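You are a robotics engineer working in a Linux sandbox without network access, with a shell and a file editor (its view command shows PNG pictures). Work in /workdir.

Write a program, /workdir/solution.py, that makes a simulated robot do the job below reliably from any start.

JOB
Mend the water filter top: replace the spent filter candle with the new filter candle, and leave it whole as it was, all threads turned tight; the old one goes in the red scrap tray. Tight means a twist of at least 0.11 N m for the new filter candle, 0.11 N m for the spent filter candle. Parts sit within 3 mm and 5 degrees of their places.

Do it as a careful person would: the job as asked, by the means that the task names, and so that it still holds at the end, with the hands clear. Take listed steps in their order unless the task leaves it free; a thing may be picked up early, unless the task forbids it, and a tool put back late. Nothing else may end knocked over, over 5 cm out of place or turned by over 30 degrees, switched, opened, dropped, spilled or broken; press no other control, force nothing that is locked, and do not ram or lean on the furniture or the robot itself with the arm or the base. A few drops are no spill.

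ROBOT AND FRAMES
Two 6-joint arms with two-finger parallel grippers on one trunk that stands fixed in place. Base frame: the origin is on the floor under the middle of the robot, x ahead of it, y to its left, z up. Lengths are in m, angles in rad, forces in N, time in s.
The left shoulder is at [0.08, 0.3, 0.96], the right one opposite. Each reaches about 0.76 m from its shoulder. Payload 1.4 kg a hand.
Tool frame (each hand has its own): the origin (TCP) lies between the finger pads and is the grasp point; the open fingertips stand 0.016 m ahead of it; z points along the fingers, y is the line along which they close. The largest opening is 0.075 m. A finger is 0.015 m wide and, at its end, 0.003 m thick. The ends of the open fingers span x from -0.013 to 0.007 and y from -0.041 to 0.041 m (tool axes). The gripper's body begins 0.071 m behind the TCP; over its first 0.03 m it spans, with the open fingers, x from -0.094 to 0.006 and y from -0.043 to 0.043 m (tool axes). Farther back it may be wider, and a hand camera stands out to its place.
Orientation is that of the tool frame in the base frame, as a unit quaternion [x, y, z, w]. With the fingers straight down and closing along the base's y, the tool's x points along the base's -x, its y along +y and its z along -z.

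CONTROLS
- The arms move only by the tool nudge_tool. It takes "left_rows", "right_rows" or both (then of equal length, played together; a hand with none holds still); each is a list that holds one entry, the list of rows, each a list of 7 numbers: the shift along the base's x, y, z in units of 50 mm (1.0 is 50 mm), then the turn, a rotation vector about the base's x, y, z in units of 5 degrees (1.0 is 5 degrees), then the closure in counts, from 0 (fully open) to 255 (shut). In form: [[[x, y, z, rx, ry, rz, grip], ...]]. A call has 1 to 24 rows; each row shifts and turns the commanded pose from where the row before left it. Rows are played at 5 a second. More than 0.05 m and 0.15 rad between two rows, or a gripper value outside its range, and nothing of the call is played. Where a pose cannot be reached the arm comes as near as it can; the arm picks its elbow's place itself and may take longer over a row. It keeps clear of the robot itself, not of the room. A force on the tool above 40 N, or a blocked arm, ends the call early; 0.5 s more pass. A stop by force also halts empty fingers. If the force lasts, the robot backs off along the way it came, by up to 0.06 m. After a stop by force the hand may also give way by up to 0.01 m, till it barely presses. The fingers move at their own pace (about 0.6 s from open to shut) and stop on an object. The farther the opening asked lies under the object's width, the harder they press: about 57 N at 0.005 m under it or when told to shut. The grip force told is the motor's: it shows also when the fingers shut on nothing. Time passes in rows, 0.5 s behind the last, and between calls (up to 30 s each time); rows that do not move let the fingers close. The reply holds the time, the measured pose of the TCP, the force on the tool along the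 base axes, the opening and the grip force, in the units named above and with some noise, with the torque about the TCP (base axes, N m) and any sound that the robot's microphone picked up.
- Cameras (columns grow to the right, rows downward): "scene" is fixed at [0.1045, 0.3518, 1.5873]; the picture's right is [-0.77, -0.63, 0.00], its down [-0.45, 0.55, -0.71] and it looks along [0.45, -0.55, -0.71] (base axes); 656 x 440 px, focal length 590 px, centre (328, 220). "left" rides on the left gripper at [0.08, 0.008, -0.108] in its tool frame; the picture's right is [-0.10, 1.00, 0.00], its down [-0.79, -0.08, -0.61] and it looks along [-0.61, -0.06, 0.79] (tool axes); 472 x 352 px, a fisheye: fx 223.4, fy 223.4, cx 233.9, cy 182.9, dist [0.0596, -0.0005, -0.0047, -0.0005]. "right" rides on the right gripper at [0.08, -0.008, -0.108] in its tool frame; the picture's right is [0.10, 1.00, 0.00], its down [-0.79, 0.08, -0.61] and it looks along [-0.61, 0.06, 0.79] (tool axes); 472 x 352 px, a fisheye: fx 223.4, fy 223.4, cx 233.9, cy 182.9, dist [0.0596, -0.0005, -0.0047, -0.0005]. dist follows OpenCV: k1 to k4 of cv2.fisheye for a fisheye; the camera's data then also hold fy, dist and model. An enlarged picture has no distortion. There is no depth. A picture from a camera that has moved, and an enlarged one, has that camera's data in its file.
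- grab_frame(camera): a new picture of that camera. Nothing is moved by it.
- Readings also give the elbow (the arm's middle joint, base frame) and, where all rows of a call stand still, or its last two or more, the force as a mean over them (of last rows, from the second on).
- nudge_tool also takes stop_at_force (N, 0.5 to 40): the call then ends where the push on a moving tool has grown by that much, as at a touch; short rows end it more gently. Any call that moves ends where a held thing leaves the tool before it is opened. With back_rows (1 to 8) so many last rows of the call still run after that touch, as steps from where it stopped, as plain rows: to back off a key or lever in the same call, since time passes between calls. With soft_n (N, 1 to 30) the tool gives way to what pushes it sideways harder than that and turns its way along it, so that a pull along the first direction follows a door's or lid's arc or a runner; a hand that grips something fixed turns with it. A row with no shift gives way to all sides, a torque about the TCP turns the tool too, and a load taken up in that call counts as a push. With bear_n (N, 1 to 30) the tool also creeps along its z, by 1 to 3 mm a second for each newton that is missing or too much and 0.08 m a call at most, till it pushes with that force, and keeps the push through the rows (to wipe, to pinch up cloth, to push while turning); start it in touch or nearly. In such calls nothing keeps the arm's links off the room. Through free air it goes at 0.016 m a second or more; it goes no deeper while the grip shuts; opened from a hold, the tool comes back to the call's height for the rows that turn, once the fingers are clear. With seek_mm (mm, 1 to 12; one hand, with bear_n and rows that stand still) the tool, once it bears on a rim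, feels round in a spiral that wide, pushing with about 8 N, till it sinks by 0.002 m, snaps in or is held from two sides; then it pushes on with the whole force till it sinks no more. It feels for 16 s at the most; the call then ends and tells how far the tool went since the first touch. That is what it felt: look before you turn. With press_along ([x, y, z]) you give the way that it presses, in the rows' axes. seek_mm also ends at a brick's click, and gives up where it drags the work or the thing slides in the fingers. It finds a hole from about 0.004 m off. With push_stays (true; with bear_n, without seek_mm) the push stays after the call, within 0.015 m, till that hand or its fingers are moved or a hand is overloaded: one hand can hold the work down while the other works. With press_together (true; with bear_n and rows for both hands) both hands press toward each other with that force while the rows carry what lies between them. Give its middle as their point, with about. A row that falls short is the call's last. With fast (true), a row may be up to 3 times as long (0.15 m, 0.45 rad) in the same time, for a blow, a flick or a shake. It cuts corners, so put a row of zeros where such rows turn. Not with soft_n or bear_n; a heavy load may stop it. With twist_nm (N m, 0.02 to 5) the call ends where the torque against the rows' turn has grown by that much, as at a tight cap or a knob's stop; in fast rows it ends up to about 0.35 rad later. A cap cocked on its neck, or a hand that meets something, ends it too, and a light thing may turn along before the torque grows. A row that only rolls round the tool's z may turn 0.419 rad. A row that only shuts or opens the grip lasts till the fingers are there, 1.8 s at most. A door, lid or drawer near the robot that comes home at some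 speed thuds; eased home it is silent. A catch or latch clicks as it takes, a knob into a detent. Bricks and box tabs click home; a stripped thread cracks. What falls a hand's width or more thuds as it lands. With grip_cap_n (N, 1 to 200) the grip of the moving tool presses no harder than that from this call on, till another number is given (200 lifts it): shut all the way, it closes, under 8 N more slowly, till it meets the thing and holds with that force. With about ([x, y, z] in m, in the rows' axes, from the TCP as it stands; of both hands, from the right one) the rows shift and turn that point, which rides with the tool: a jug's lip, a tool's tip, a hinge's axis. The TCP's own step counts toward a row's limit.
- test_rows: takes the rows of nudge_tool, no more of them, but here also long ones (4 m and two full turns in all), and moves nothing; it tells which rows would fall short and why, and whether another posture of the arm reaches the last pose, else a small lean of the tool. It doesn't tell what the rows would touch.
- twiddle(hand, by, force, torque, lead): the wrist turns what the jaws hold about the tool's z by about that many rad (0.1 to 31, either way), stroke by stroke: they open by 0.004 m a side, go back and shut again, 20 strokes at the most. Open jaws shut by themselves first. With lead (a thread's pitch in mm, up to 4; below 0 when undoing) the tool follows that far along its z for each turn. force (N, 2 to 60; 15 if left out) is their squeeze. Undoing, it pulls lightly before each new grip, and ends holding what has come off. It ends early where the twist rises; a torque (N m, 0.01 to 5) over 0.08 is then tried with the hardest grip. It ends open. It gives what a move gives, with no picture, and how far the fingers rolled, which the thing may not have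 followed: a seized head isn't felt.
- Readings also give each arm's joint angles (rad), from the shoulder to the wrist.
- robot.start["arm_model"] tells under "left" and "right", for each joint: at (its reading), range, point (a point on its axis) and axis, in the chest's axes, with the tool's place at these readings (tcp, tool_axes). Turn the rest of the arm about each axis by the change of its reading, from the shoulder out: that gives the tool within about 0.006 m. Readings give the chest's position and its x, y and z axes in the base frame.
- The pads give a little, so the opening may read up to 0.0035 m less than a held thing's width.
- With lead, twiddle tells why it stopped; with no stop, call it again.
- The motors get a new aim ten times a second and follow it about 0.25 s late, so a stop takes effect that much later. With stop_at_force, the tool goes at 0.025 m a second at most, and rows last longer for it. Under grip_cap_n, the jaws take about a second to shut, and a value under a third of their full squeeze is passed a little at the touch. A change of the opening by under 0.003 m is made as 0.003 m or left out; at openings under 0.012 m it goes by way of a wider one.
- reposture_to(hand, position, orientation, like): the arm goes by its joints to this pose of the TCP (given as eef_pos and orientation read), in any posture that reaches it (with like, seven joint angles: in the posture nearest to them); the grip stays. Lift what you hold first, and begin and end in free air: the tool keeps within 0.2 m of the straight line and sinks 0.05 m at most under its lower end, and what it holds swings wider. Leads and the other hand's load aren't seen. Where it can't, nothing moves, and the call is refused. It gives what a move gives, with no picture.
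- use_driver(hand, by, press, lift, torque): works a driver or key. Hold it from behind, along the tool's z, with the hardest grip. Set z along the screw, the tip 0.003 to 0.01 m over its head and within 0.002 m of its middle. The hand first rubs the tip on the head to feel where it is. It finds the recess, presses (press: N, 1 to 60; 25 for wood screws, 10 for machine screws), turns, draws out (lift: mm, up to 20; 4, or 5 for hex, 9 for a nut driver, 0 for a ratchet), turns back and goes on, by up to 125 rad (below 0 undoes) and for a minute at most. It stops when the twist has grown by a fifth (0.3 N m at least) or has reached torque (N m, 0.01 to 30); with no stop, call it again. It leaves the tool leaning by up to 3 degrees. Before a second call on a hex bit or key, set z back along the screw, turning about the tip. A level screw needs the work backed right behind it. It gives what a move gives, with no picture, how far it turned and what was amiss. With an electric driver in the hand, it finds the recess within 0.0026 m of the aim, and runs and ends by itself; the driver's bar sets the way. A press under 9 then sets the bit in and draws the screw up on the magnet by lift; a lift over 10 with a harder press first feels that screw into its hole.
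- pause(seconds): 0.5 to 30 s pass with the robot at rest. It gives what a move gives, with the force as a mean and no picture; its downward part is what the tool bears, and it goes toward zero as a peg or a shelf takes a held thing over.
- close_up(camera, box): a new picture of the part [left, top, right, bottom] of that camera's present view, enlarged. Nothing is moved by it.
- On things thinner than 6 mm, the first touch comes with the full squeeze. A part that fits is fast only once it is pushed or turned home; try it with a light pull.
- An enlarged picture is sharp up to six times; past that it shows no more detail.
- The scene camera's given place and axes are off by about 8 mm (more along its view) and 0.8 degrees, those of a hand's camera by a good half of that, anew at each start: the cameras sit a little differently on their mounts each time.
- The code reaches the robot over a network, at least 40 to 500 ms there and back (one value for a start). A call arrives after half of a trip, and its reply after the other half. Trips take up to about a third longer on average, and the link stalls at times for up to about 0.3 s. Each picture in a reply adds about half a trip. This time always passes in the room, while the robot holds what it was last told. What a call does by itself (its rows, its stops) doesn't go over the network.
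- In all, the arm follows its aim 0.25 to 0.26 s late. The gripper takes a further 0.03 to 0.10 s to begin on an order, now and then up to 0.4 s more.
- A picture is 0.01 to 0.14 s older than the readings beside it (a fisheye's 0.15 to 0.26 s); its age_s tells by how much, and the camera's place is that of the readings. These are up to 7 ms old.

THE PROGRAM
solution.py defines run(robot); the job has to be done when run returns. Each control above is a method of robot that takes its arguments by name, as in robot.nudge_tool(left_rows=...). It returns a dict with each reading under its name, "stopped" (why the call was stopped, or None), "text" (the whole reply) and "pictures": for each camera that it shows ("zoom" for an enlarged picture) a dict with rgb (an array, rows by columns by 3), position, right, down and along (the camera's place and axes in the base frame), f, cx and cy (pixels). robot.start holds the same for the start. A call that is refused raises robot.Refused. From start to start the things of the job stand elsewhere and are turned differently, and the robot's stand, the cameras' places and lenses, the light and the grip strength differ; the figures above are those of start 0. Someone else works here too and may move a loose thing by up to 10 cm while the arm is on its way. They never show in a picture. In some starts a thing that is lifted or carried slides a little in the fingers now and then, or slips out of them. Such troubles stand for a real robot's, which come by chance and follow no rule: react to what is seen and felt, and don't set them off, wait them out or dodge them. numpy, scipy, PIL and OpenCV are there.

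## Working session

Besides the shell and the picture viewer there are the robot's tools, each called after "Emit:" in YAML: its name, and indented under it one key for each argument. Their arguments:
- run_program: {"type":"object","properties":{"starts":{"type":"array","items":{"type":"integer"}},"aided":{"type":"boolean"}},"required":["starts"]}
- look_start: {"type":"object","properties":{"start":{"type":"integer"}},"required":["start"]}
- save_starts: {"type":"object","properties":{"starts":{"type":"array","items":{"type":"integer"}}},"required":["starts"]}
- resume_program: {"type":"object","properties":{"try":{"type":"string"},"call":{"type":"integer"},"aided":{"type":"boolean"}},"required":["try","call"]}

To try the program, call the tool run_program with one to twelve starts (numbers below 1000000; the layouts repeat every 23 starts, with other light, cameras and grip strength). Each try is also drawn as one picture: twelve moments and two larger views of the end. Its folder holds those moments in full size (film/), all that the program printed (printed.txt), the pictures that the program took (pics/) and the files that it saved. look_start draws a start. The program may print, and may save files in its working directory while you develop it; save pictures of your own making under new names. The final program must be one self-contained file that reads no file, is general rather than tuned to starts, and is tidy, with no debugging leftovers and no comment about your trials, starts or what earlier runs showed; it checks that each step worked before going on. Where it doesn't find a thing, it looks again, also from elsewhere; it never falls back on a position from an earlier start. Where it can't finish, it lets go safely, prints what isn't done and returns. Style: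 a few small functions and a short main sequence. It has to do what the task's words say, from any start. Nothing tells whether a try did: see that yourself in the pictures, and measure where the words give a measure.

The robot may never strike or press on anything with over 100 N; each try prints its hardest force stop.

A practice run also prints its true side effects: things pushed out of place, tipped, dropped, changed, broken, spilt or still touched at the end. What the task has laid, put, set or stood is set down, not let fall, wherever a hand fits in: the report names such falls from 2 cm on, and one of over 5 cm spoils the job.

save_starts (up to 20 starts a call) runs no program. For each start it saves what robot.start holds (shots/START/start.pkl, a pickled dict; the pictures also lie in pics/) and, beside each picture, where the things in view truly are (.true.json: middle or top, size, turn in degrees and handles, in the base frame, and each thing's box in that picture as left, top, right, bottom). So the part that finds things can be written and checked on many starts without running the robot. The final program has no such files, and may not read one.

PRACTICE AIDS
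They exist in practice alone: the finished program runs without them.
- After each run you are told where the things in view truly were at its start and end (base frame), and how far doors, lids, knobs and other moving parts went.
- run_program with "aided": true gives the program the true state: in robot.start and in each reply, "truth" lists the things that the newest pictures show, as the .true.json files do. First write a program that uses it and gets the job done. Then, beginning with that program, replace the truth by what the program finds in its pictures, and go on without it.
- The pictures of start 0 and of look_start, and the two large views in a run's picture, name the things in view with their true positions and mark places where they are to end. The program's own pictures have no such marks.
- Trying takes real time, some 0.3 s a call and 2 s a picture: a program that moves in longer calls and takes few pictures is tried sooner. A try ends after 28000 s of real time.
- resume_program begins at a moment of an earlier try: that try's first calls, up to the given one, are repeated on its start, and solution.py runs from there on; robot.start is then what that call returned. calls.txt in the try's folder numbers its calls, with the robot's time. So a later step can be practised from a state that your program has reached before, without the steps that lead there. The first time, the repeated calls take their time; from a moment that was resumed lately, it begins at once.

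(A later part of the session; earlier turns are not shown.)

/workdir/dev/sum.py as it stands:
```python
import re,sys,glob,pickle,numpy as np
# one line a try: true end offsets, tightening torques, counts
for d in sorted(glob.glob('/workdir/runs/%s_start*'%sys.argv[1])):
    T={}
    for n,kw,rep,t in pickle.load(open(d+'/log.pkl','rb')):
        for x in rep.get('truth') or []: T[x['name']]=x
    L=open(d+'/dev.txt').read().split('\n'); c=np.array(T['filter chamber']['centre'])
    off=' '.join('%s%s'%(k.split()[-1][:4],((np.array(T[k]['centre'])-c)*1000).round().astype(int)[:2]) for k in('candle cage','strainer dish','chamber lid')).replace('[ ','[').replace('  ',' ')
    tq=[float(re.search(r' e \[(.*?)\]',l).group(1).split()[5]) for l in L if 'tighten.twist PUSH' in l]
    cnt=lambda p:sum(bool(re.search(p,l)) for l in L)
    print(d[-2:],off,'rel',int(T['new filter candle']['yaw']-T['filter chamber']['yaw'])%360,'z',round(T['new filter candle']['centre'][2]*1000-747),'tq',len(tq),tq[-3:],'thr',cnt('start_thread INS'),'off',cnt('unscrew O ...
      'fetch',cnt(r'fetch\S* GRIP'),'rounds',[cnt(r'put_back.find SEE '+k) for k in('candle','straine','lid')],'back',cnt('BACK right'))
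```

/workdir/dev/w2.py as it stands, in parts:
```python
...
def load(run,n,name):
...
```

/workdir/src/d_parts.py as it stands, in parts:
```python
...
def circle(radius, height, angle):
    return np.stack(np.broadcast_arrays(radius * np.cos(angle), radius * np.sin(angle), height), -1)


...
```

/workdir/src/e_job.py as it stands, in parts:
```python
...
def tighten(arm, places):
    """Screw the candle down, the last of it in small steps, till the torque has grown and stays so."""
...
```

Emit:
run_program:
  starts: [35,36,37,59,60,83,40,42,43,44,38,41]
  aided: true

```text
start 35: the program ran to its end; ended at 828 s after 495 calls; force stops 0; side effects: none; picture: runs/024_start35/film.png
truly, at the start (base frame, m): chamber lid middle [0.547, -0.36, 0.889], turned -90.0 degrees; new filter candle middle [0.505, 0.043, 0.774], turned -77.0 degrees; red scrap tray top [0.546, -0.078, 0.751], turned 120.0 degrees; filter chamber middle [0.547, -0.36, 0.808], turned -90.0 degrees; washing basket middle [0.62, 0.455, 0.78], turned 0.0 degrees; green school t-shirt middle [0.623, 0.461, 0.769], its own corners (two of the hem, then the upper outer ends) [[0.636, 0.428, 0.745], [0.64, 0.454, 0.74], [0.708, 0.519, 0.74], [0.521, 0.434, 0.74]], the middle of its top edge [0.605, 0.505, 0.741], 22% lying open; filter work board middle [0.547, -0.16, 0.748], turned -90.0 degrees
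truly, at the end (base frame, m): candle cage middle [0.547, -0.349, 0.804], turned -88.0 degrees; strainer dish middle [0.546, -0.347, 0.862], turned -89.0 degrees; chamber lid middle [0.547, -0.348, 0.889], turned -84.0 degrees; new filter candle middle [0.548, -0.348, 0.795], turned 94.0 degrees; spent filter candle middle [0.553, -0.071, 0.785], turned -49.0 degrees; red scrap tray top [0.546, -0.078, 0.751], turned 120.0 degrees; filter chamber middle [0.548, -0.348, 0.808], turned -108.0 degrees; filter work board middle [0.547, -0.16, 0.748], turned -90.0 degrees; scrap tray middle [0.546, -0.078, 0.762], turned 30.0 degrees; washing basket middle [0.62, 0.455, 0.78], turned 0.0 degrees; green school t-shirt middle [0.623, 0.461, 0.769], its own corners (two of the hem, then the upper outer ends) [[0.636, 0.428, 0.745], [0.64, 0.454, 0.74], [0.708, 0.519, 0.74], [0.521, 0.434, 0.74]], the middle of its top edge [0.605, 0.505, 0.741], 22% lying open
calls 496 pictures 61 time 827.5 real 1416

start 36: the program ran to its end; ended at 877 s after 553 calls; force stops 0; side effects: none; picture: runs/024_start36/film.png
truly, at the start (base frame, m): chamber lid middle [0.447, -0.26, 0.889], turned -90.0 degrees; new filter candle middle [0.489, 0.004, 0.774], turned 130.0 degrees; red scrap tray top [0.316, -0.023, 0.751], turned 47.0 degrees; filter chamber middle [0.447, -0.26, 0.808], turned -90.0 degrees; scrap tray middle [0.316, -0.023, 0.762], turned -43.0 degrees; filter work board middle [0.447, -0.06, 0.748], turned -90.0 degrees; washing basket middle [0.52, 0.555, 0.78], turned 0.0 degrees; green school t-shirt middle [0.523, 0.561, 0.769], its own corners (two of the hem, then the upper outer ends) [[0.536, 0.528, 0.745], [0.54, 0.554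, 0.74], [0.608, 0.619, 0.74], [0.421, 0.534, 0.74]], the middle of its top edge [0.505, 0.605, 0.741], 22% lying open
truly, at the end (base frame, m): candle cage middle [0.439, -0.256, 0.804], turned -89.0 degrees; strainer dish middle [0.437, -0.255, 0.862], turned -90.0 degrees; carbon cartridge middle [0.438, -0.255, 0.871], turned -90.0 degrees; chamber lid middle [0.437, -0.256, 0.889], turned -90.0 degrees; new filter candle middle [0.438, -0.255, 0.795], turned 112.0 degrees; spent filter candle middle [0.312, -0.023, 0.785], turned -47.0 degrees; red scrap tray top [0.316, -0.023, 0.751], turned 47.0 degrees; filter chamber middle [0.438, -0.255, 0.808], turned -98.0 degrees; scrap tray middle [0.316, -0.023, 0.762], turned -43.0 degrees; filter work board middle [0.447, -0.06, 0.748], turned -90.0 degrees; washing basket middle [0.52, 0.555, 0.78], turned 0.0 degrees; green school t-shirt middle [0.523, 0.561, 0.769], its own corners (two of the hem, then the upper outer ends) [[0.536, 0.528, 0.745], [0.54, 0.554, 0.74], [0.608, 0.619, 0.74], [0.421, 0.534, 0.74]], the middle of its top edge [0.505, 0.605, 0.741], 22% lying open
calls 554 pictures 71 time 876.7 real 1517

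start 37: the program ran to its end; ended at 853 s after 561 calls; force stops 0; side effects: none; picture: runs/024_start37/film.png
truly, at the start (base frame, m): chamber lid middle [0.447, -0.26, 0.889], turned -90.0 degrees; new filter candle middle [0.43, 0.395, 0.769], turned -84.0 degrees; red scrap tray top [0.398, 0.102, 0.751], turned -61.0 degrees; filter chamber middle [0.447, -0.26, 0.808], turned -90.0 degrees; scrap tray middle [0.398, 0.102, 0.762], turned -151.0 degrees; filter work board middle [0.447, -0.06, 0.748], turned -90.0 degrees; washing basket middle [0.52, 0.557, 0.78], turned 0.0 degrees; green school t-shirt middle [0.523, 0.563, 0.769], its own corners (two of the hem, then the upper outer ends) [[0.536, 0.529, 0.745], [0.54, 0.556, 0.74], [0.609, 0.62, 0.74], [0.421, 0.536, 0.74]], the middle of its top edge [0.505, 0.606, 0.741], 22% lying open
truly, at the end (base frame, m): candle cage middle [0.443, -0.26, 0.804], turned -92.0 degrees; strainer dish middle [0.441, -0.261, 0.862], turned -91.0 degrees; carbon cartridge middle [0.441, -0.26, 0.871], turned -91.0 degrees; chamber lid middle [0.442, -0.261, 0.889], turned -95.0 degrees; new filter candle middle [0.442, -0.26, 0.795], turned -103.0 degrees; spent filter candle middle [0.402, 0.106, 0.785], turned -47.0 degrees; red scrap tray top [0.398, 0.102, 0.751], turned -61.0 degrees; filter chamber middle [0.442, -0.26, 0.808], turned -99.0 degrees; scrap tray middle [0.398, 0.102, 0.762], turned -151.0 degrees; filter work board middle [0.447, -0.06, 0.748], turned -90.0 degrees; washing basket middle [0.52, 0.558, 0.78], turned 0.0 degrees; green school t-shirt middle [0.523, 0.563, 0.769], its own corners (two of the hem, then the upper outer ends) [[0.536, 0.53, 0.745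], [0.54, 0.556, 0.74], [0.609, 0.621, 0.74], [0.421, 0.536, 0.74]], the middle of its top edge [0.505, 0.607, 0.741], 22% lying open
the lid is not where it was
calls 562 pictures 76 time 852.7 real 1558

start 59: the program ran to its end; ended at 794 s after 515 calls; force stops 0; side effects: none; picture: runs/024_start59/film.png
truly, at the start (base frame, m): chamber lid middle [0.447, -0.26, 0.889], turned -90.0 degrees; new filter candle middle [0.489, 0.004, 0.774], turned 130.0 degrees; red scrap tray top [0.316, -0.023, 0.751], turned 47.0 degrees; filter chamber middle [0.447, -0.26, 0.808], turned -90.0 degrees; scrap tray middle [0.316, -0.023, 0.762], turned -43.0 degrees; washing basket middle [0.52, 0.555, 0.78], turned 0.0 degrees; filter work board middle [0.447, -0.06, 0.748], turned -90.0 degrees; green school t-shirt middle [0.523, 0.561, 0.769], its own corners (two of the hem, then the upper outer ends) [[0.536, 0.528, 0.745], [0.54, 0.554, 0.74], [0.608, 0.619, 0.74], [0.421, 0.534, 0.74]], the middle of its top edge [0.505, 0.605, 0.741], 22% lying open
truly, at the end (base frame, m): candle cage middle [0.448, -0.26, 0.804], turned -90.0 degrees; strainer dish middle [0.446, -0.259, 0.862], turned -95.0 degrees; carbon cartridge middle [0.446, -0.259, 0.871], turned -90.0 degrees; chamber lid middle [0.447, -0.261, 0.889], turned -90.0 degrees; new filter candle middle [0.447, -0.259, 0.797], turned 119.0 degrees; spent filter candle middle [0.313, -0.023, 0.785], turned -51.0 degrees; red scrap tray top [0.316, -0.023, 0.751], turned 47.0 degrees; filter chamber middle [0.447, -0.259, 0.808], turned -91.0 degrees; scrap tray middle [0.316, -0.023, 0.762], turned -43.0 degrees; filter work board middle [0.447, -0.06, 0.748], turned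 -90.0 degrees; washing basket middle [0.52, 0.555, 0.78], turned 0.0 degrees; green school t-shirt middle [0.523, 0.561, 0.769], its own corners (two of the hem, then the upper outer ends) [[0.536, 0.528, 0.745], [0.54, 0.554, 0.74], [0.608, 0.619, 0.74], [0.421, 0.534, 0.74]], the middle of its top edge [0.505, 0.605, 0.741], 22% lying open
stopped in row 6 (right hand): the held thing left the tool; the commanded pose is now the measured one
calls 516 pictures 74 time 794.1 real 1371

start 60: the program ran to its end; ended at 781 s after 521 calls; force stops 0; side effects: none; picture: runs/024_start60/film.png
truly, at the start (base frame, m): chamber lid middle [0.447, -0.26, 0.889], turned -90.0 degrees; new filter candle middle [0.43, 0.395, 0.769], turned -84.0 degrees; red scrap tray top [0.398, 0.102, 0.751], turned -61.0 degrees; filter chamber middle [0.447, -0.26, 0.808], turned -90.0 degrees; scrap tray middle [0.398, 0.102, 0.762], turned -151.0 degrees; filter work board middle [0.447, -0.06, 0.748], turned -90.0 degrees; washing basket middle [0.52, 0.557, 0.78], turned 0.0 degrees; green school t-shirt middle [0.523, 0.563, 0.769], its own corners (two of the hem, then the upper outer ends) [[0.536, 0.529, 0.745], [0.54, 0.556, 0.74], [0.609, 0.62, 0.74], [0.421, 0.536, 0.74]], the middle of its top edge [0.505, 0.606, 0.741], 22% lying open
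truly, at the end (base frame, m): candle cage middle [0.447, -0.26, 0.804], turned -90.0 degrees; strainer dish middle [0.445, -0.26, 0.862], turned -91.0 degrees; carbon cartridge middle [0.445, -0.26, 0.871], turned -91.0 degrees; chamber lid middle [0.446, -0.26, 0.889], turned -91.0 degrees; new filter candle middle [0.447, -0.26, 0.795], turned -99.0 degrees; spent filter candle middle [0.401, 0.103, 0.785], turned -49.0 degrees; red scrap tray top [0.398, 0.102, 0.751], turned -61.0 degrees; filter chamber middle [0.447, -0.26, 0.808], turned -94.0 degrees; scrap tray middle [0.398, 0.102, 0.762], turned -151.0 degrees; filter work board middle [0.447, -0.06, 0.748], turned -90.0 degrees; washing basket middle [0.52, 0.557, 0.78], turned 0.0 degrees; green school t-shirt middle [0.523, 0.563, 0.769], its own corners (two of the hem, then the upper outer ends) [[0.536, 0.53, 0.745], [0.54, 0.556, 0.74], [0.609, 0.621, 0.74], [0.421, 0.536, 0.74]], the middle of its top edge [0.505, 0.607, 0.741], 22% lying open
calls 522 pictures 69 time 781.3 real 1515

start 83: the program ran to its end; ended at 893 s after 476 calls; force stops 0; side effects: none; picture: runs/024_start83/film.png
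truly, at the start (base frame, m): chamber lid middle [0.447, -0.26, 0.889], turned -90.0 degrees; new filter candle middle [0.43, 0.395, 0.769], turned -84.0 degrees; red scrap tray top [0.398, 0.102, 0.751], turned -61.0 degrees; scrap tray middle [0.398, 0.102, 0.762], turned -151.0 degrees; filter chamber middle [0.447, -0.26, 0.808], turned -90.0 degrees; washing basket middle [0.52, 0.557, 0.78], turned 0.0 degrees; green school t-shirt middle [0.523, 0.563, 0.769], its own corners (two of the hem, then the upper outer ends) [[0.536, 0.529, 0.745], [0.54, 0.556, 0.74], [0.609, 0.62, 0.74], [0.421, 0.536, 0.74]], the middle of its top edge [0.505, 0.606, 0.741], 22% lying open
truly, at the end (base frame, m): candle cage middle [0.44, -0.259, 0.804], turned -90.0 degrees; strainer dish middle [0.44, -0.258, 0.862], turned -91.0 degrees; carbon cartridge middle [0.44, -0.259, 0.871], turned -90.0 degrees; chamber lid middle [0.44, -0.258, 0.889], turned -91.0 degrees; new filter candle middle [0.441, -0.258, 0.795], turned -106.0 degrees; spent filter candle middle [0.405, 0.106, 0.785], turned -49.0 degrees; red scrap tray top [0.398, 0.102, 0.751], turned -61.0 degrees; filter chamber middle [0.441, -0.258, 0.808], turned -99.0 degrees; scrap tray middle [0.398, 0.102, 0.762], turned -151.0 degrees; filter work board middle [0.447, -0.06, 0.748], turned -90.0 degrees; washing basket middle [0.52, 0.558, 0.78], turned -1.0 degrees; green school t-shirt middle [0.523, 0.564, 0.769], its own corners (two of the hem, then the upper outer ends) [[0.536, 0.531, 0.745], [0.54, 0.557, 0.74], [0.609, 0.621, 0.74], [0.421, 0.537, 0.74]], the middle of its top edge [0.505, 0.608, 0.741], 22% lying open
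calls 477 pictures 64 time 892.5 real 1635

start 40: the program ran to its end; ended at 774 s after 499 calls; force stops 0; side effects: none; picture: runs/024_start40/film.png
truly, at the start (base frame, m): chamber lid middle [0.497, -0.21, 0.889], turned -90.0 degrees; new filter candle middle [0.389, 0.413, 0.774], turned 103.0 degrees; red scrap tray top [0.523, 0.047, 0.751], turned 71.0 degrees; filter work board middle [0.497, -0.01, 0.748], turned -90.0 degrees; scrap tray middle [0.523, 0.047, 0.762], turned -19.0 degrees; filter chamber middle [0.497, -0.21, 0.808], turned -90.0 degrees
truly, at the end (base frame, m): candle cage middle [0.496, -0.207, 0.804], turned -89.0 degrees; strainer dish middle [0.495, -0.206, 0.862], turned -91.0 degrees; carbon cartridge middle [0.495, -0.206, 0.871], turned -91.0 degrees; chamber lid middle [0.495, -0.206, 0.889], turned -90.0 degrees; new filter candle middle [0.496, -0.206, 0.795], turned 152.0 degrees; spent filter candle middle [0.528, 0.048, 0.785], turned -69.0 degrees; red scrap tray top [0.524, 0.048, 0.751], turned 71.0 degrees; filter chamber middle [0.496, -0.206, 0.808], turned -96.0 degrees; scrap tray middle [0.524, 0.048, 0.762], turned -19.0 degrees
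calls 500 pictures 66 time 773.8 real 1365

start 42: the program ran to its end; ended at 867 s after 462 calls; force stops 0; side effects: none; picture: runs/024_start42/film.png
truly, at the start (base frame, m): chamber lid middle [0.497, -0.26, 0.889], turned -90.0 degrees; new filter candle middle [0.519, 0.301, 0.774], turned 35.0 degrees; red scrap tray top [0.368, -0.008, 0.751], turned -62.0 degrees; filter chamber middle [0.497, -0.26, 0.808], turned -90.0 degrees; scrap tray middle [0.368, -0.008, 0.762], turned -152.0 degrees; filter work board middle [0.497, -0.06, 0.748], turned -90.0 degrees
truly, at the end (base frame, m): candle cage middle [0.495, -0.259, 0.804], turned -90.0 degrees; strainer dish middle [0.494, -0.259, 0.862], turned -90.0 degrees; carbon cartridge middle [0.493, -0.258, 0.871], turned -91.0 degrees; chamber lid middle [0.494, -0.26, 0.889], turned -91.0 degrees; new filter candle middle [0.495, -0.259, 0.795], turned -65.0 degrees; spent filter candle middle [0.368, -0.015, 0.785], turned -63.0 degrees; red scrap tray top [0.368, -0.008, 0.751], turned -62.0 degrees; filter chamber middle [0.495, -0.259, 0.808], turned -90.0 degrees; scrap tray middle [0.368, -0.008, 0.762], turned -152.0 degrees; filter work board middle [0.497, -0.06, 0.748], turned -90.0 degrees
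calls 463 pictures 59 time 866.9 real 1447

start 43: the program ran to its end; ended at 755 s after 502 calls; force stops 0; side effects: none; picture: runs/024_start43/film.png
truly, at the start (base frame, m): chamber lid middle [0.547, -0.26, 0.889], turned -90.0 degrees; new filter candle middle [0.472, 0.099, 0.774], turned 168.0 degrees; red scrap tray top [0.411, -0.071, 0.751], turned 47.0 degrees; scrap tray middle [0.411, -0.071, 0.762], turned -43.0 degrees; filter chamber middle [0.547, -0.26, 0.808], turned -90.0 degrees
truly, at the end (base frame, m): candle cage middle [0.549, -0.258, 0.804], turned -91.0 degrees; strainer dish middle [0.547, -0.258, 0.862], turned -91.0 degrees; carbon cartridge middle [0.547, -0.257, 0.871], turned -91.0 degrees; chamber lid middle [0.549, -0.258, 0.889], turned -89.0 degrees; new filter candle middle [0.548, -0.258, 0.795], turned 100.0 degrees; spent filter candle middle [0.414, -0.071, 0.785], turned -69.0 degrees; red scrap tray top [0.412, -0.071, 0.751], turned 47.0 degrees; filter chamber middle [0.548, -0.258, 0.808], turned -103.0 degrees; scrap tray middle [0.412, -0.071, 0.762], turned -43.0 degrees
calls 503 pictures 65 time 755.1 real 1335

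start 44: the program ran to its end; ended at 920 s after 502 calls; force stops 0; side effects: none; picture: runs/024_start44/film.png
truly, at the start (base frame, m): chamber lid middle [0.397, -0.21, 0.889], turned -90.0 degrees; new filter candle middle [0.423, 0.307, 0.774], turned 0.0 degrees; red scrap tray top [0.349, 0.134, 0.751], turned -167.0 degrees; filter chamber middle [0.397, -0.21, 0.808], turned -90.0 degrees; scrap tray middle [0.349, 0.134, 0.762], turned 103.0 degrees; filter work board middle [0.397, -0.01, 0.748], turned -90.0 degrees; washing basket middle [0.47, 0.605, 0.78], turned 0.0 degrees; green school t-shirt middle [0.473, 0.611, 0.769], its own corners (two of the hem, then the upper outer ends) [[0.486, 0.578, 0.745], [0.49, 0.604, 0.74], [0.558, 0.669, 0.74], [0.371, 0.584, 0.74]], the middle of its top edge [0.455, 0.655, 0.741], 22% lying open
truly, at the end (base frame, m): candle cage middle [0.393, -0.213, 0.804], turned -88.0 degrees; chamber lid middle [0.392, -0.212, 0.889], turned -84.0 degrees; new filter candle middle [0.393, -0.211, 0.795], turned -80.0 degrees; spent filter candle middle [0.353, 0.138, 0.785], turned -52.0 degrees; red scrap tray top [0.349, 0.134, 0.751], turned -167.0 degrees; filter chamber middle [0.393, -0.211, 0.808], turned -90.0 degrees; scrap tray middle [0.349, 0.134, 0.762], turned 103.0 degrees; filter work board middle [0.397, -0.01, 0.748], turned -90.0 degrees; washing basket middle [0.47, 0.605, 0.78], turned 0.0 degrees; green school t-shirt middle [0.473, 0.611, 0.769], its own corners (two of the hem, then the upper outer ends) [[0.486, 0.578, 0.745], [0.49, 0.604, 0.74], [0.558, 0.669, 0.74], [0.371, 0.584, 0.74]], the middle of its top edge [0.455, 0.655, 0.741], 22% lying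 open
stopped in row 8 (right hand): the held thing left the tool; the commanded pose is now the measured one
calls 503 pictures 67 time 920.2 real 1641

start 38: the program ran to its end; ended at 732 s after 457 calls; force stops 0; side effects: none; picture: runs/024_start38/film.png
truly, at the start (base frame, m): chamber lid middle [0.497, -0.21, 0.889], turned -90.0 degrees; new filter candle middle [0.464, 0.258, 0.774], turned -17.0 degrees; red scrap tray top [0.4, 0.022, 0.751], turned 27.0 degrees; scrap tray middle [0.4, 0.022, 0.762], turned -63.0 degrees; filter work board middle [0.497, -0.01, 0.748], turned -90.0 degrees
truly, at the end (base frame, m): candle cage middle [0.495, -0.209, 0.804], turned -91.0 degrees; strainer dish middle [0.493, -0.211, 0.862], turned -91.0 degrees; carbon cartridge middle [0.494, -0.212, 0.871], turned -91.0 degrees; chamber lid middle [0.494, -0.21, 0.889], turned -89.0 degrees; new filter candle middle [0.493, -0.209, 0.795], turned 104.0 degrees; spent filter candle middle [0.402, 0.017, 0.785], turned -62.0 degrees; red scrap tray top [0.4, 0.022, 0.751], turned 27.0 degrees; filter chamber middle [0.493, -0.209, 0.808], turned -93.0 degrees; scrap tray middle [0.4, 0.022, 0.762], turned -63.0 degrees; filter work board middle [0.497, -0.01, 0.748], turned -90.0 degrees
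calls 458 pictures 59 time 732.0 real 1291

start 41: the program ran to its end; ended at 850 s after 450 calls; force stops 0; side effects: none; picture: runs/024_start41/film.png
truly, at the start (base frame, m): chamber lid middle [0.497, -0.26, 0.889], turned -90.0 degrees; new filter candle middle [0.509, 0.207, 0.774], turned 22.0 degrees; red scrap tray top [0.439, 0.026, 0.751], turned 156.0 degrees; filter chamber middle [0.497, -0.26, 0.808], turned -90.0 degrees; filter work board middle [0.497, -0.06, 0.748], turned -90.0 degrees; scrap tray middle [0.439, 0.026, 0.762], turned 66.0 degrees
truly, at the end (base frame, m): candle cage middle [0.49, -0.261, 0.804], turned -90.0 degrees; strainer dish middle [0.49, -0.261, 0.862], turned -90.0 degrees; carbon cartridge middle [0.49, -0.262, 0.871], turned -90.0 degrees; chamber lid middle [0.49, -0.262, 0.889], turned -91.0 degrees; new filter candle middle [0.491, -0.261, 0.795], turned 108.0 degrees; spent filter candle middle [0.444, 0.034, 0.785], turned -52.0 degrees; red scrap tray top [0.44, 0.026, 0.751], turned 156.0 degrees; filter chamber middle [0.491, -0.261, 0.808], turned -97.0 degrees; scrap tray middle [0.44, 0.026, 0.762], turned 66.0 degrees; filter work board middle [0.497, -0.06, 0.748], turned -90.0 degrees
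calls 451 pictures 59 time 849.3 real 1516
```

```bash
cd /workdir && python3 dev/sum.py 024; grep -n '!!\|BACK' runs/024_start{59,44,37}/dev.txt | cut -c1-200; cat dev/d.sh; grep "tighten\|start_thread" runs/024_start59/dev.txt | cut -c1-230 | tail -60
```

```text
35 cage[-1 -1] dish[-2 1] lid[-1 0] rel 202 z 48 tq 29 [1.0, 2.0, 2.2] thr 1 off 1 fetch 1 rounds [1, 2, 2] back 0
36 cage[1 -1] dish[-1 0] lid[-1 -1] rel 210 z 48 tq 27 [1.0, 1.2, 2.6] thr 1 off 1 fetch 2 rounds [1, 2, 3] back 0
37 cage[1 0] dish[-1 -1] lid[0 -1] rel 356 z 48 tq 29 [1.2, 2.0, 2.7] thr 1 off 1 fetch 2 rounds [1, 3, 3] back 1
38 cage[2 0] dish[0 -2] lid[1 -1] rel 197 z 48 tq 28 [0.7, 1.4, 2.5] thr 1 off 1 fetch 1 rounds [1, 1, 1] back 0
40 cage[0 -1] dish[-1 0] lid[-1 0] rel 248 z 48 tq 28 [0.9, 2.0, 2.1] thr 1 off 1 fetch 2 rounds [1, 2, 1] back 0
41 cage[-1 0] dish[-1 0] lid[-1 -1] rel 205 z 48 tq 27 [1.0, 1.7, 2.5] thr 1 off 1 fetch 1 rounds [1, 1, 1] back 0
42 cage[0 0] dish[-1 0] lid[-1 -1] rel 25 z 48 tq 26 [1.0, 1.2, 1.4] thr 1 off 1 fetch 1 rounds [1, 1, 1] back 0
43 cage[1 0] dish[-1 0] lid[1 0] rel 203 z 48 tq 30 [1.2, 1.8, 2.7] thr 1 off 1 fetch 1 rounds [1, 1, 3] back 0
44 cage[0 -2] dish[-1 -1] lid[-1 -1] rel 10 z 48 tq 25 [0.3, 1.3, 1.4] thr 1 off 1 fetch 1 rounds [1, 2, 2] back 1
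59 cage[1 -1] dish[-1 0] lid[0 -2] rel 210 z 50 tq 6 [0.6, 1.5, 1.5] thr 1 off 1 fetch 2 rounds [1, 3, 2] back 1
60 cage[0 0] dish[-2 0] lid[-1 0] rel 355 z 48 tq 28 [0.9, 1.7, 2.4] thr 1 off 1 fetch 2 rounds [1, 1, 3] back 0
83 cage[-1 -1] dish[-1 0] lid[-1 0] rel 353 z 48 tq 27 [1.0, 1.7, 1.9] thr 1 off 1 fetch 2 rounds [1, 1, 1] back 0
runs/024_start59/dev.txt:140:402 640 put_back.hover.travel !! stopped in row 6 (right hand): the held thing left the tool; the commanded pose is now the measured one []
runs/024_start59/dev.txt:141:404 643  BACK right stopped in row 6 (right hand): the held thing left the tool; the commanded pose is now the measured one
runs/024_start59/dev.txt:142:404 643  BACK left stopped in row 6 (right hand): the held thing left the tool; the commanded pose is now the measured one
runs/024_start44/dev.txt:176:450 832 put_back.hover.travel !! stopped in row 8 (right hand): the held thing left the tool; the commanded pose is now the measured one ['heard: thud']
runs/024_start44/dev.txt:177:452 836  BACK right stopped in row 8 (right hand): the held thing left the tool; the commanded pose is now the measured one
runs/024_start44/dev.txt:178:452 836  BACK left stopped in row 8 (right hand): the held thing left the tool; the commanded pose is now the measured one
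runs/024_start37/dev.txt:188:492 759  BACK right the lid is not where it was
runs/024_start37/dev.txt:189:492 759  BACK left the lid is not where it was
# d.sh RUN from to
awk -v a=$2 -v b=$3 '$1>=a && $1<=b' /workdir/runs/$1/dev.txt | sed -E 's/ +/ /g; s/\[ /[/g; s/ \]/]/g; s/\. / /g; s/\.\]/]/g; s/-0 /0 /g' | cut -c1-${4:-230}
221 353 start_thread.hand_over.fetch.find SEE new can 0.92 [42.3 56.9 29.6] tilt az-151 el-3 T[42. 64. 27.] y129 t95 
225 358 start_thread.hand_over.fetch.find.find SEE new can 0.91 [42.2 57.4 29.2] tilt az-151 el-3 T[42. 64. 27.] y129 t95 
230 367 start_thread.hand_over.fetch.pick_lying.pick SEE new can 0.82 [44.3 61.3 31.5] tilt az-150 el-3 T[42. 64. 27.] y129 t95 
235 374 start_thread.hand_over.fetch.pick_lying.pick GRIP at [37.8 58.6 37. ] miss [ 0.4 -0.6  0.5] e [-0.   0.2 -0.4  0.3 -0.  -0. ] F [-1.8  1.7 -0.2] Tz -0.02 g51.7 off [0.5 0.  0.1]
240 388 start_thread.hand_over.fetch.lay_down.set_down PUSH 1 at [ -2.2 306.4  33.8] miss [ 2.6  0.7 -1.3] e [-0.1  0.1  0.3 -1.1 -0.1  0.1] F [-0.3  0.8  2.8] Tz 0.02 g51.5
241 389 start_thread.hand_over.fetch.lay_down.set_down RELAX [ -2.5 306.1  34.7] T[ -1. 306.  28.] y12 t97
245 392 start_thread.hand_over.fetch.lay_down.set_down SEE new can 0.83 [ -3.8 301.7  27.9] tilt az87 el-1 T[ -1. 306.  27.] y7 t95 
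257 408 start_thread.hand_over.fetch.find SEE new can 0.93 [ -0.6 303.5  28.1] tilt az88 el-3 T[ -1. 306.  27.] y7 t95 
259 414 start_thread.hand_over.fetch.pick_lying.pick.travel MOVE short [-1.8  0.9 -3. ] [-0.1  0.4 -0. ] room 0.30 at [  1.  300.2  88.3] miss [-1.8  0.9 -3. ] e [-0.2  0.2  0.4 -0.4 -0.1 -0.2] F [ 1.  -0.3  0.6] Tz -0.02 g63.5
261 415 start_thread.hand_over.fetch.pick_lying.pick SEE new can 0.74 [ -1.4 304.9  26.7] tilt az87 el-2 T[ -1. 306.  27.] y7 t95 
265 421 start_thread.hand_over.fetch.pick_lying.pick GRIP at [ -2.4 302.5  33. ] miss [ 0.8 -0.1  0.9] e [ 0.   0.1 -0.3  0.3  0.   0.3] F [ 0.8 -1.   0. ] Tz 0.05 g51.4 off [0.9 0.  0.1]
269 431 start_thread.hand_over MOVE short [ 2.  -1.5  3.4] [-0.3 -0.6 -0.2] room 0.75 at [-22.8  39.5 212.3] miss [ 2.  -1.5  3.4] e [ 0.   0.1 -0.4 -0.3 -0.1 -0.1] F [-0.8  0.6 -2.2] Tz 0.0 g51.4
271 432 start_thread.hand_over.check_hold.clearest SEE new can 0.70 [-21.9  33.3 210.7] tilt az-89 el49 T[-23.  42. 205.] y141 t43 
271 432 start_thread.hand_over.check_hold.clearest SEE new can 0.69 [-21.9  33.2 210.7] tilt az-89 el49 T[-23.  42. 205.] y141 t43 
271 432 start_thread.hand_over.check_hold.clearest SEE new can 0.62 [-21.7  32.8 210.5] tilt az-89 el50 T[-23.  42. 205.] y141 t43 
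276 439 start_thread.hand_over.pick SEE new can 0.66 [-27.6  48.5 209.2] tilt az-90 el47 T[-23.  42. 206.] y141 t43 
279 442 start_thread.hand_over.pick SEE new can 0.64 [-27.9  48.1 209.5] tilt az-90 el47 T[-23.  42. 206.] y141 t42 
281 444 start_thread.hand_over.pick GRIP at [-31.3  31.1 227.2] miss [-0.7  0.3  1.3] e [-0.  -0.1 -0.1  0.2 -0.1  0.1] F [-1.  -1.6  0. ] Tz 0.05 g50.6 off [ 0.4  0.  -0.7]
290 460 start_thread.find SEE chamber 0.74 [   1.1 -197.5   62.9] tilt [0.5 1.4] T[   1. -200.   61.] y-90 t0 
293 464 start_thread.line_up.hover.check_hold.clearest SEE new can 0.59 [  -3.  -198.1  134.1] tilt [ 0.  -0.8] T[  -2. -202.  131.] y124 t2 T[   1. -200.   61.] y-90 t0
293 464 start_thread.line_up.hover.check_hold.clearest SEE new can 0.59 [  -3.  -198.1  134.1] tilt [-0.1 -0.9] T[  -2. -202.  131.] y124 t2 T[   1. -200.   61.] y-90 t0
293 464 start_thread.line_up.hover.check_hold.clearest SEE new can 0.58 [  -2.9 -198.1  134. ] tilt [-0.1 -0.9] T[  -2. -202.  131.] y124 t2 T[   1. -200.   61.] y-90 t0
293 464 start_thread.line_up SEE chamber 0.67 [   0.1 -195.7   61.2] tilt [1.1 0.2] T[   1. -200.   61.] y-90 t0 
295 468 start_thread.insert PUSH  at [  -4.1 -198.1   79.6] miss [ 1.   1.8 -1.3] e [ 0.3  0.4 -0.2 -0.2  0.1  0.4] F [0.3 1.6 1.5] Tz -0.08 g50.2
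298 472 start_thread INS True [  -1.4 -196.    22.6] goal [  -1.  -195.8   19.5] T[   1. -199.   54.] y124 t0 T[   1. -199.   61.] y-90 t0 F [ 2.4  1.2 -0.4]
299 475 start_thread.twist PUSH 5 at [  -1.1 -195.1   77.2] miss [-0.4  1.3 -0.4] e [ 0.1  0.   0.1 -0.1 -0.1  0.8] F [-2.9 -0.8  3.6] Tz 0.03 g50.2
300 476 start_thread.comes_off RELAX [  -0.3 -196.4   78.5] T[   1. -199.   53.] y35 t0
301 478 start_thread.comes_off PUSH  at [  -3.  -196.5   81.4] miss [ 2.7  0.1 11.1] e [-0.  -1.2 -1.   1.3  0.4 -0. ] F [-0.8 -0.4 -1.5] Tz -0.04 g50.2
307 484 start_thread.comes_off.clearest SEE chamber 0.25 [ -16.8 -215.7   61. ] tilt [0.9 0.2] T[  -1. -199.   97.] y-90 t1 
307 484 start_thread.comes_off.clearest SEE chamber 0.46 [  -2.1 -198.6  100.6] tilt [ 0.7 -1. ] T[  -1. -199.   97.] y-90 t1 
308 486 start_thread.comes_off PUSH  at [  -1.9 -195.8   78. ] miss [ 1.6 -0.6  0.5] e [-0.1 -0.1  0.  -0.3  0.2 -0.1] F [0.  0.6 5. ] Tz 0.04 g50.2
308 486 start_thread OFF False at [  -1.9 -195.8   78. ] miss [ 1.6 -0.6  0.5] e [-0.1 -0.1  0.  -0.3  0.2 -0.1] F [0.  0.6 5. ] Tz 0.04 g50.2 T[   0. -199.   61.] y-91 t0
314 495 tighten.take.find SEE new can 0.66 [  -0.6 -196.1   55.4] tilt [ 0.4 -0.1] T[   0. -199.   53.] y34 t0 T[   0. -199.   61.] y-91 t0
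318 500 tighten.take.pick SEE new can 0.69 [  -2.1 -195.8   54.6] tilt [0.5 0.5] T[   0. -199.   53.] y34 t0 T[   0. -199.   61.] y-91 t0
320 503 tighten.take.pick GRIP at [  -8.2 -197.9   77.8] miss [1.3 1.2 2.1] e [ 0.3 -0.1 -0.3  0.4  0.3 -0.1] F [-2.2 -0.6  1.6] Tz -0.08 g50.2 off [-1.4  0.  -2.1]
321 507 tighten.twist PUSH 5 at [  -4.1 -191.    76.5] miss [ 1.   0.9 -0.2] e [ 0.1  0.   0.1 -0.2 -0.   0.7] F [-0.2 -1.4  4.7] Tz 0.04 g50.2
322 508 tighten.regrip RELAX [  -3.1 -191.3   77.9] 
327 518 tighten.regrip GRIP at [  -2.9 -200.9   77.8] miss [ 1.2  0.2 -0.4] e [-0.2 -0.3  0.6 -1.1 -0.3  0.2] F [-4.3  0.1  0.5] Tz -0.06 g50.2 off [-0.1  0.   0.4]
329 525 tighten.twist PUSH 5 at [  -3.3 -193.6   75.8] miss [0.3 2.2 2. ] e [ 0.1 -0.5  0.2 -0.2 -0.3  0.6] F [-0.7 -1.3  3.2] Tz -0.01 g50.2
330 526 tighten.regrip RELAX [  -2.3 -194.9   76.7] 
336 538 tighten.regrip GRIP at [  -3.3 -200.8   76.1] miss [1.5 0.2 0.3] e [ 0.  -0.1  0.1 -0.4  0.1 -0.2] F [-3.   0.2 -1.1] Tz 0.01 g50.2 off [ 0.   0.  -0.3]
338 545 tighten.twist PUSH 5 at [  -3.2 -193.9   74.2] miss [0.2 2.4 1.8] e [ 0.2 -0.1 -0.3  0.6 -0.3  1.6] F [ 0.3 -0.5  4.6] Tz 0.04 g50.2
339 546 tighten.twist PUSH 10 at [  -3.8 -193.3   73. ] miss [1.1 1.8 3. ] e [ 0.2 -0.4 -0.   0.1 -0.3  0.6] F [-0.1 -0.6  8.6] Tz 0.05 g50.2
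340 547 tighten.regrip RELAX [  -1.7 -194.6   75.6] 
345 558 tighten.regrip GRIP at [  -2.5 -201.6   74.6] miss [0.7 1.  0.8] e [ 0.  -0.3  0.2 -0.4 -0.1  0.2] F [-2.6  0.9 -0.5] Tz -0.04 g49.9 off [-0.9  0.  -0.8]
347 564 tighten.twist PUSH 5 at [  -3.  -193.1   72.9] miss [-0.1  2.5  1.6] e [ 0.1 -0.3  0.1  0.2 -0.5  1.5] F [ 1.1 -0.9  3.6] Tz 0.07 g49.9
348 565 tighten.twist PUSH 10 at [  -3.7 -192.9   71.6] miss [0.9 2.2 3. ] e [ 0.2 -0.5 -0.1  0.3 -0.4  1.5] F [ 2.1 -0.9  7. ] Tz 0.06 g49.9
349 566 tighten RELAX [  -1.7 -194.5   73.7] T[   0. -199.   50.] y119 t0
```

```bash
cd /workdir && cat > dev/tq.py <<'E'
import re,glob,sys,numpy as np
for d in sorted(sum([glob.glob(f'/workdir/runs/{r}_start*/dev.txt') for r in sys.argv[1:]],[])):
    R=[]
    for l in open(d):
        m=re.match(r'(\d+) \d+ tighten.twist PUSH (\d+) at \[(.*?)\] miss \[(.*?)\] e \[(.*?)\] F \[(.*?)\] Tz (\S+)',l)
        if m: R.append((int(m[2]),np.array(m[5].split(),float)[5],float(m[7]),np.array(m[6].split(),float)[2]))
    if not R: continue
    R=np.array(R); f=lambda rows:' '.join('%s%.1f/%.2f'%('*'*int(r[0]>5),r[1],r[2]) for r in rows)
    mid=R[5:-4]
    print(d.split('/')[-2][2:].replace('_start',' '),'|',' '.join('%.1f'%r[1] for r in R[:5]),'| n%d'%len(R),'med %.1f/%.2f max %.1f/%.2f'%(np.median(mid[:,1]),np.median(mid[:,2]),mid[:,1].max(),mid[:,2].max()) if len(mid) else '','|',f(R[-4:]),'Fz %.0f'%R[-1,3])
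E
python3 dev/tq.py 019 020 021 024
```

```text
9 115 | 0.0 0.8 0.9 0.6 0.6 | n28 med 0.9/0.05 max 1.3/0.14 | 1.7/0.25 *1.1/0.20 2.1/0.26 *2.7/0.41 Fz 10
9 116 | 0.3 -0.1 0.2 -0.0 -0.0 | n28 med 0.1/0.03 max 0.5/0.12 | 1.1/0.22 *0.9/0.25 2.0/0.27 *2.7/0.46 Fz 8
9 117 | 0.7 -0.6 -0.6 -0.2 0.5 | n27 med 0.3/0.04 max 0.5/0.10 | -0.1/0.13 0.8/0.17 1.6/0.28 *2.3/0.46 Fz 10
9 118 | 0.9 -0.4 0.7 0.9 0.4 | n28 med 0.6/0.04 max 1.1/0.17 | 1.6/0.17 *1.2/0.23 2.1/0.28 *2.2/0.42 Fz 10
9 120 | 0.8 0.9 1.0 0.9 1.1 | n25 med 0.9/0.06 max 1.2/0.09 | 1.1/0.03 1.1/0.08 1.6/0.07 *1.3/0.14 Fz 9
9 122 | -0.3 1.2 0.3 1.3 0.5 | n28 med 0.6/0.03 max 1.1/0.09 | 0.9/0.15 1.2/0.30 1.5/0.31 *2.5/0.33 Fz 8
9 123 | 0.2 0.9 0.6 1.0 1.0 | n30 med 0.2/0.04 max 0.8/0.12 | 1.1/0.27 0.9/0.26 1.6/0.27 *2.2/0.42 Fz 9
9 124 | 0.6 -0.0 0.6 -0.2 0.2 | n28 med 0.5/0.02 max 1.0/0.07 | 0.4/0.12 0.9/0.17 1.6/0.18 *2.5/0.39 Fz 9
9 125 | 0.1 0.8 0.6 0.9 0.4 | n26 med 0.6/0.03 max 1.1/0.07 | 0.8/0.08 1.2/0.08 1.3/0.17 *1.3/0.23 Fz 8
9 126 | 0.8 0.1 0.9 0.1 0.2 | n27 med 0.0/0.04 max 0.3/0.08 | 0.7/0.14 0.7/0.19 1.9/0.33 *2.4/0.52 Fz 11
0 138 | 0.4 -0.1 0.8 0.2 0.0 | n26 med 0.5/0.03 max 1.1/0.08 | 0.4/0.09 1.0/0.12 1.4/0.17 *1.4/0.21 Fz 9
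0 139 | 0.3 0.6 -0.1 -0.4 -0.5 | n26 med 0.1/0.03 max 0.7/0.08 | 0.1/0.10 0.9/0.19 1.3/0.20 *2.4/0.55 Fz 9
0 140 | 0.3 -0.2 0.6 -0.0 -0.2 | n27 med 0.4/0.04 max 0.7/0.07 | 0.8/0.11 1.0/0.21 1.6/0.27 *2.1/0.37 Fz 8
0 141 | 0.2 0.5 0.0 0.2 0.3 | n28 med 0.5/0.03 max 1.1/0.15 | 1.2/0.22 1.3/0.26 1.8/0.35 *2.3/0.43 Fz 10
0 142 | 1.1 0.1 0.2 0.3 0.8 | n28 med 0.1/0.05 max 1.4/0.16 | *1.0/0.19 0.9/0.17 1.7/0.39 *2.5/0.46 Fz 9
0 143 | 0.9 -0.1 0.2 0.3 0.4 | n28 med 0.4/0.04 max 1.4/0.12 | *1.2/0.14 1.2/0.14 1.8/0.31 *2.5/0.43 Fz 9
0 144 | 0.5 -0.2 -0.0 0.3 0.7 | n27 med 0.4/0.04 max 1.0/0.07 | 1.0/0.09 0.8/0.20 2.0/0.34 *1.6/0.39 Fz 10
0 145 | -0.1 0.0 0.6 0.0 1.2 | n28 med 0.2/0.04 max 0.7/0.15 | 0.9/0.16 1.1/0.21 1.6/0.27 *2.0/0.38 Fz 8
0 146 | 0.1 -0.1 0.4 0.0 -0.4 | n29 med 0.3/0.05 max 0.9/0.15 | 1.3/0.19 *1.2/0.18 1.9/0.33 *2.5/0.43 Fz 9
0 147 | 0.4 0.9 -0.2 0.3 0.1 | n26 med 0.5/0.04 max 1.0/0.09 | 0.6/0.11 0.8/0.13 1.4/0.13 *1.8/0.28 Fz 8
0 148 | 0.2 0.4 0.2 0.1 0.7 | n26 med 0.3/0.04 max 0.6/0.09 | 0.8/0.09 0.9/0.18 1.3/0.16 *1.6/0.31 Fz 8
0 149 | 0.8 -0.4 0.5 0.2 1.4 | n28 med 0.2/0.04 max 1.0/0.08 | 0.4/0.16 0.9/0.17 1.9/0.32 *3.0/0.43 Fz 8
1 161 | 0.5 -0.5 -0.3 0.5 -0.1 | n27 med 0.4/0.05 max 0.7/0.13 | 0.8/0.19 0.9/0.18 2.2/0.31 *2.6/0.46 Fz 9
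1 162 | -0.2 1.0 1.1 0.5 0.7 | n27 med 0.2/0.04 max 0.5/0.12 | 1.0/0.07 0.6/0.18 1.4/0.32 *2.0/0.39 Fz 10
1 163 | -0.3 -0.5 -0.3 -0.4 0.4 | n27 med 0.3/0.04 max 0.7/0.12 | 0.4/0.20 0.1/0.17 1.7/0.32 *2.8/0.40 Fz 9
1 164 | -0.3 -0.1 0.1 0.2 0.2 | n28 med 0.6/0.05 max 1.4/0.10 | 1.0/0.15 1.0/0.20 1.3/0.26 *2.3/0.46 Fz 8
1 165 | 1.3 0.3 -0.3 0.3 0.2 | n26 med 0.4/0.04 max 0.8/0.10 | 1.2/0.08 0.7/0.11 1.9/0.29 *2.1/0.37 Fz 9
1 166 | 0.7 0.2 0.7 0.5 1.0 | n25 med 0.4/0.03 max 0.9/0.08 | 1.2/0.07 0.9/0.06 1.7/0.18 *1.4/0.14 Fz 9
1 167 | 0.1 0.2 -0.2 -0.3 -0.1 | n28 med -0.3/0.02 max 0.1/0.08 | 0.5/0.12 0.9/0.16 1.6/0.38 *2.0/0.40 Fz 10
1 168 | 0.1 0.6 0.3 -0.1 0.4 | n27 med 0.6/0.04 max 0.9/0.18 | 1.1/0.14 1.1/0.31 1.8/0.32 *2.5/0.44 Fz 9
1 169 | 0.1 0.6 0.3 0.8 0.5 | n26 med 0.5/0.04 max 0.8/0.07 | 0.8/0.08 1.1/0.14 1.7/0.13 *1.5/0.18 Fz 8
1 171 | 0.4 0.4 0.8 0.1 0.8 | n29 med 0.6/0.04 max 1.5/0.16 | 1.5/0.19 *1.0/0.18 2.0/0.29 *2.7/0.45 Fz 10
1 172 | 0.9 -0.4 0.5 0.3 0.8 | n27 med 0.2/0.04 max 0.7/0.10 | 0.8/0.22 1.1/0.19 1.7/0.30 *2.8/0.41 Fz 8
4 35 | 0.0 0.2 0.4 0.1 0.2 | n29 med 0.2/0.04 max 0.5/0.18 | 1.2/0.17 *1.0/0.18 2.0/0.32 *2.2/0.33 Fz 9
4 36 | 0.7 0.1 0.3 0.6 0.5 | n27 med 0.3/0.03 max 0.6/0.08 | 0.7/0.15 1.0/0.13 1.2/0.26 *2.6/0.38 Fz 9
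4 37 | 0.8 0.9 0.7 0.7 1.1 | n29 med 0.6/0.06 max 1.7/0.18 | 1.3/0.24 *1.2/0.18 2.0/0.24 *2.7/0.46 Fz 10
4 38 | -0.1 -0.4 0.4 -0.0 0.3 | n28 med 0.2/0.05 max 0.6/0.09 | 0.6/0.07 0.7/0.14 1.4/0.28 *2.5/0.38 Fz 9
4 40 | 0.9 -0.4 0.6 0.1 0.3 | n28 med 0.3/0.04 max 0.8/0.11 | 0.4/0.09 0.9/0.16 2.0/0.27 *2.1/0.38 Fz 9
4 41 | 0.4 0.4 0.6 0.3 0.3 | n27 med 0.5/0.03 max 0.8/0.10 | 0.8/0.11 1.0/0.16 1.7/0.32 *2.5/0.43 Fz 9
4 42 | -0.2 -0.2 0.2 0.2 -0.1 | n26 med 0.3/0.04 max 0.8/0.08 | 0.7/0.11 1.0/0.10 1.2/0.24 *1.4/0.19 Fz 9
4 43 | 0.2 0.9 1.4 0.5 1.1 | n30 med 0.9/0.04 max 1.5/0.15 | 1.1/0.20 1.2/0.26 1.8/0.30 *2.7/0.47 Fz 10
4 44 | -0.2 0.1 0.0 0.4 0.8 | n25 med 0.3/0.06 max 0.6/0.11 | 0.6/0.13 0.3/0.13 1.3/0.18 *1.4/0.20 Fz 8
4 59 | 0.7 0.6 1.6 0.6 1.5 | n6  | 1.6/0.04 *0.6/0.05 1.5/0.07 *1.5/0.06 Fz 7
4 60 | 0.0 -0.3 0.6 0.9 1.5 | n28 med 0.5/0.04 max 1.3/0.13 | *1.3/0.16 0.9/0.17 1.7/0.28 *2.4/0.46 Fz 9
4 83 | 0.6 0.2 0.5 -0.1 0.3 | n27 med 0.4/0.05 max 1.0/0.10 | 1.2/0.15 1.0/0.21 1.7/0.30 *1.9/0.41 Fz 9
```

```bash
cd /workdir && cat > dev/tq2.py <<'E'
import re,glob,sys,pickle,numpy as np,cv2
im=np.full((700,1400,3),255,np.uint8); rng=np.random.default_rng(0)
def X(a): return int(700+a*8)
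def Y(t): return int(620-t*1000)
for t in np.arange(0,.61,.1): cv2.line(im,(0,Y(t)),(1400,Y(t)),(220,220,220)); cv2.putText(im,'%.1f'%t,(2,Y(t)),0,.5,(0,0,0))
for a in range(-80,90,10): cv2.line(im,(X(a),0),(X(a),700),(220,220,220)); cv2.putText(im,str(1080+a),(X(a),690),0,.5,(0,0,0))
for d in sorted(sum([glob.glob(f'/workdir/runs/{r}_start*/dev.txt') for r in sys.argv[1:]],[])):
    log=pickle.load(open(d[:-7]+'log.pkl','rb')); idx=[]; ins=None
    for l in open(d):
        m=re.match(r'(\d+) \d+ tighten.twist PUSH (\d+)',l)
        if m: idx.append((int(m[1]),int(m[2])))
        m=re.match(r'(\d+) \d+ start_thread INS True',l)
        if m: ins=int(m[1])
    if not idx or ins is None: continue
    T={}; rel={}; ch={}
    for i,e in enumerate(log):
        for t in e[2].get('truth') or []: T[t['name']]=t
        if 'new filter candle' in T: rel[i]=T['new filter candle']['yaw']-T['filter chamber']['yaw']; ch[i]=T['filter chamber']['yaw']
    ang=lambda i:(rel[ins]-rel[i]+180)%360-180
    P=[(ang(i),log[i][2]['right_torque'][2],p,ch[i]) for i,p in idx[-10:]]
    col=tuple(int(c) for c in rng.integers(0,200,3))
    for a,b in zip(P,P[1:]): cv2.line(im,(X(a[0]),Y(a[1])),(X(b[0]),Y(b[1])),col,1,cv2.LINE_AA)
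    for a in P: cv2.circle(im,(X(a[0]),Y(a[1])),5 if a[2]>5 else 2,col,-1 if a[2]<6 else 1)
    print(d.split('/')[-2],' '.join('%d:%.2f(%d)'%(a[0],a[1],a[3]) for a in P[-6:]),'end',ang(len(log)-1))
cv2.imwrite('/workdir/tmp/a.png',im)
E
python3 dev/tq2.py 020 021 024
```

```text
020_start138 -39:0.05(-90) -30:0.02(-90) -21:0.09(-90) -12:0.12(-90) -4:0.17(-90) -1:0.21(-90) end -1.0Traceback (most recent call last):
  File "/workdir/dev/tq2.py", line 18, in <module>
    if 'new filter candle' in T: rel[i]=T['new filter candle']['yaw']-T['filter chamber']['yaw']; ch[i]=T['filter chamber']['yaw']
                                                                      ~^^^^^^^^^^^^^^^^^^
KeyError: 'filter chamber'
```

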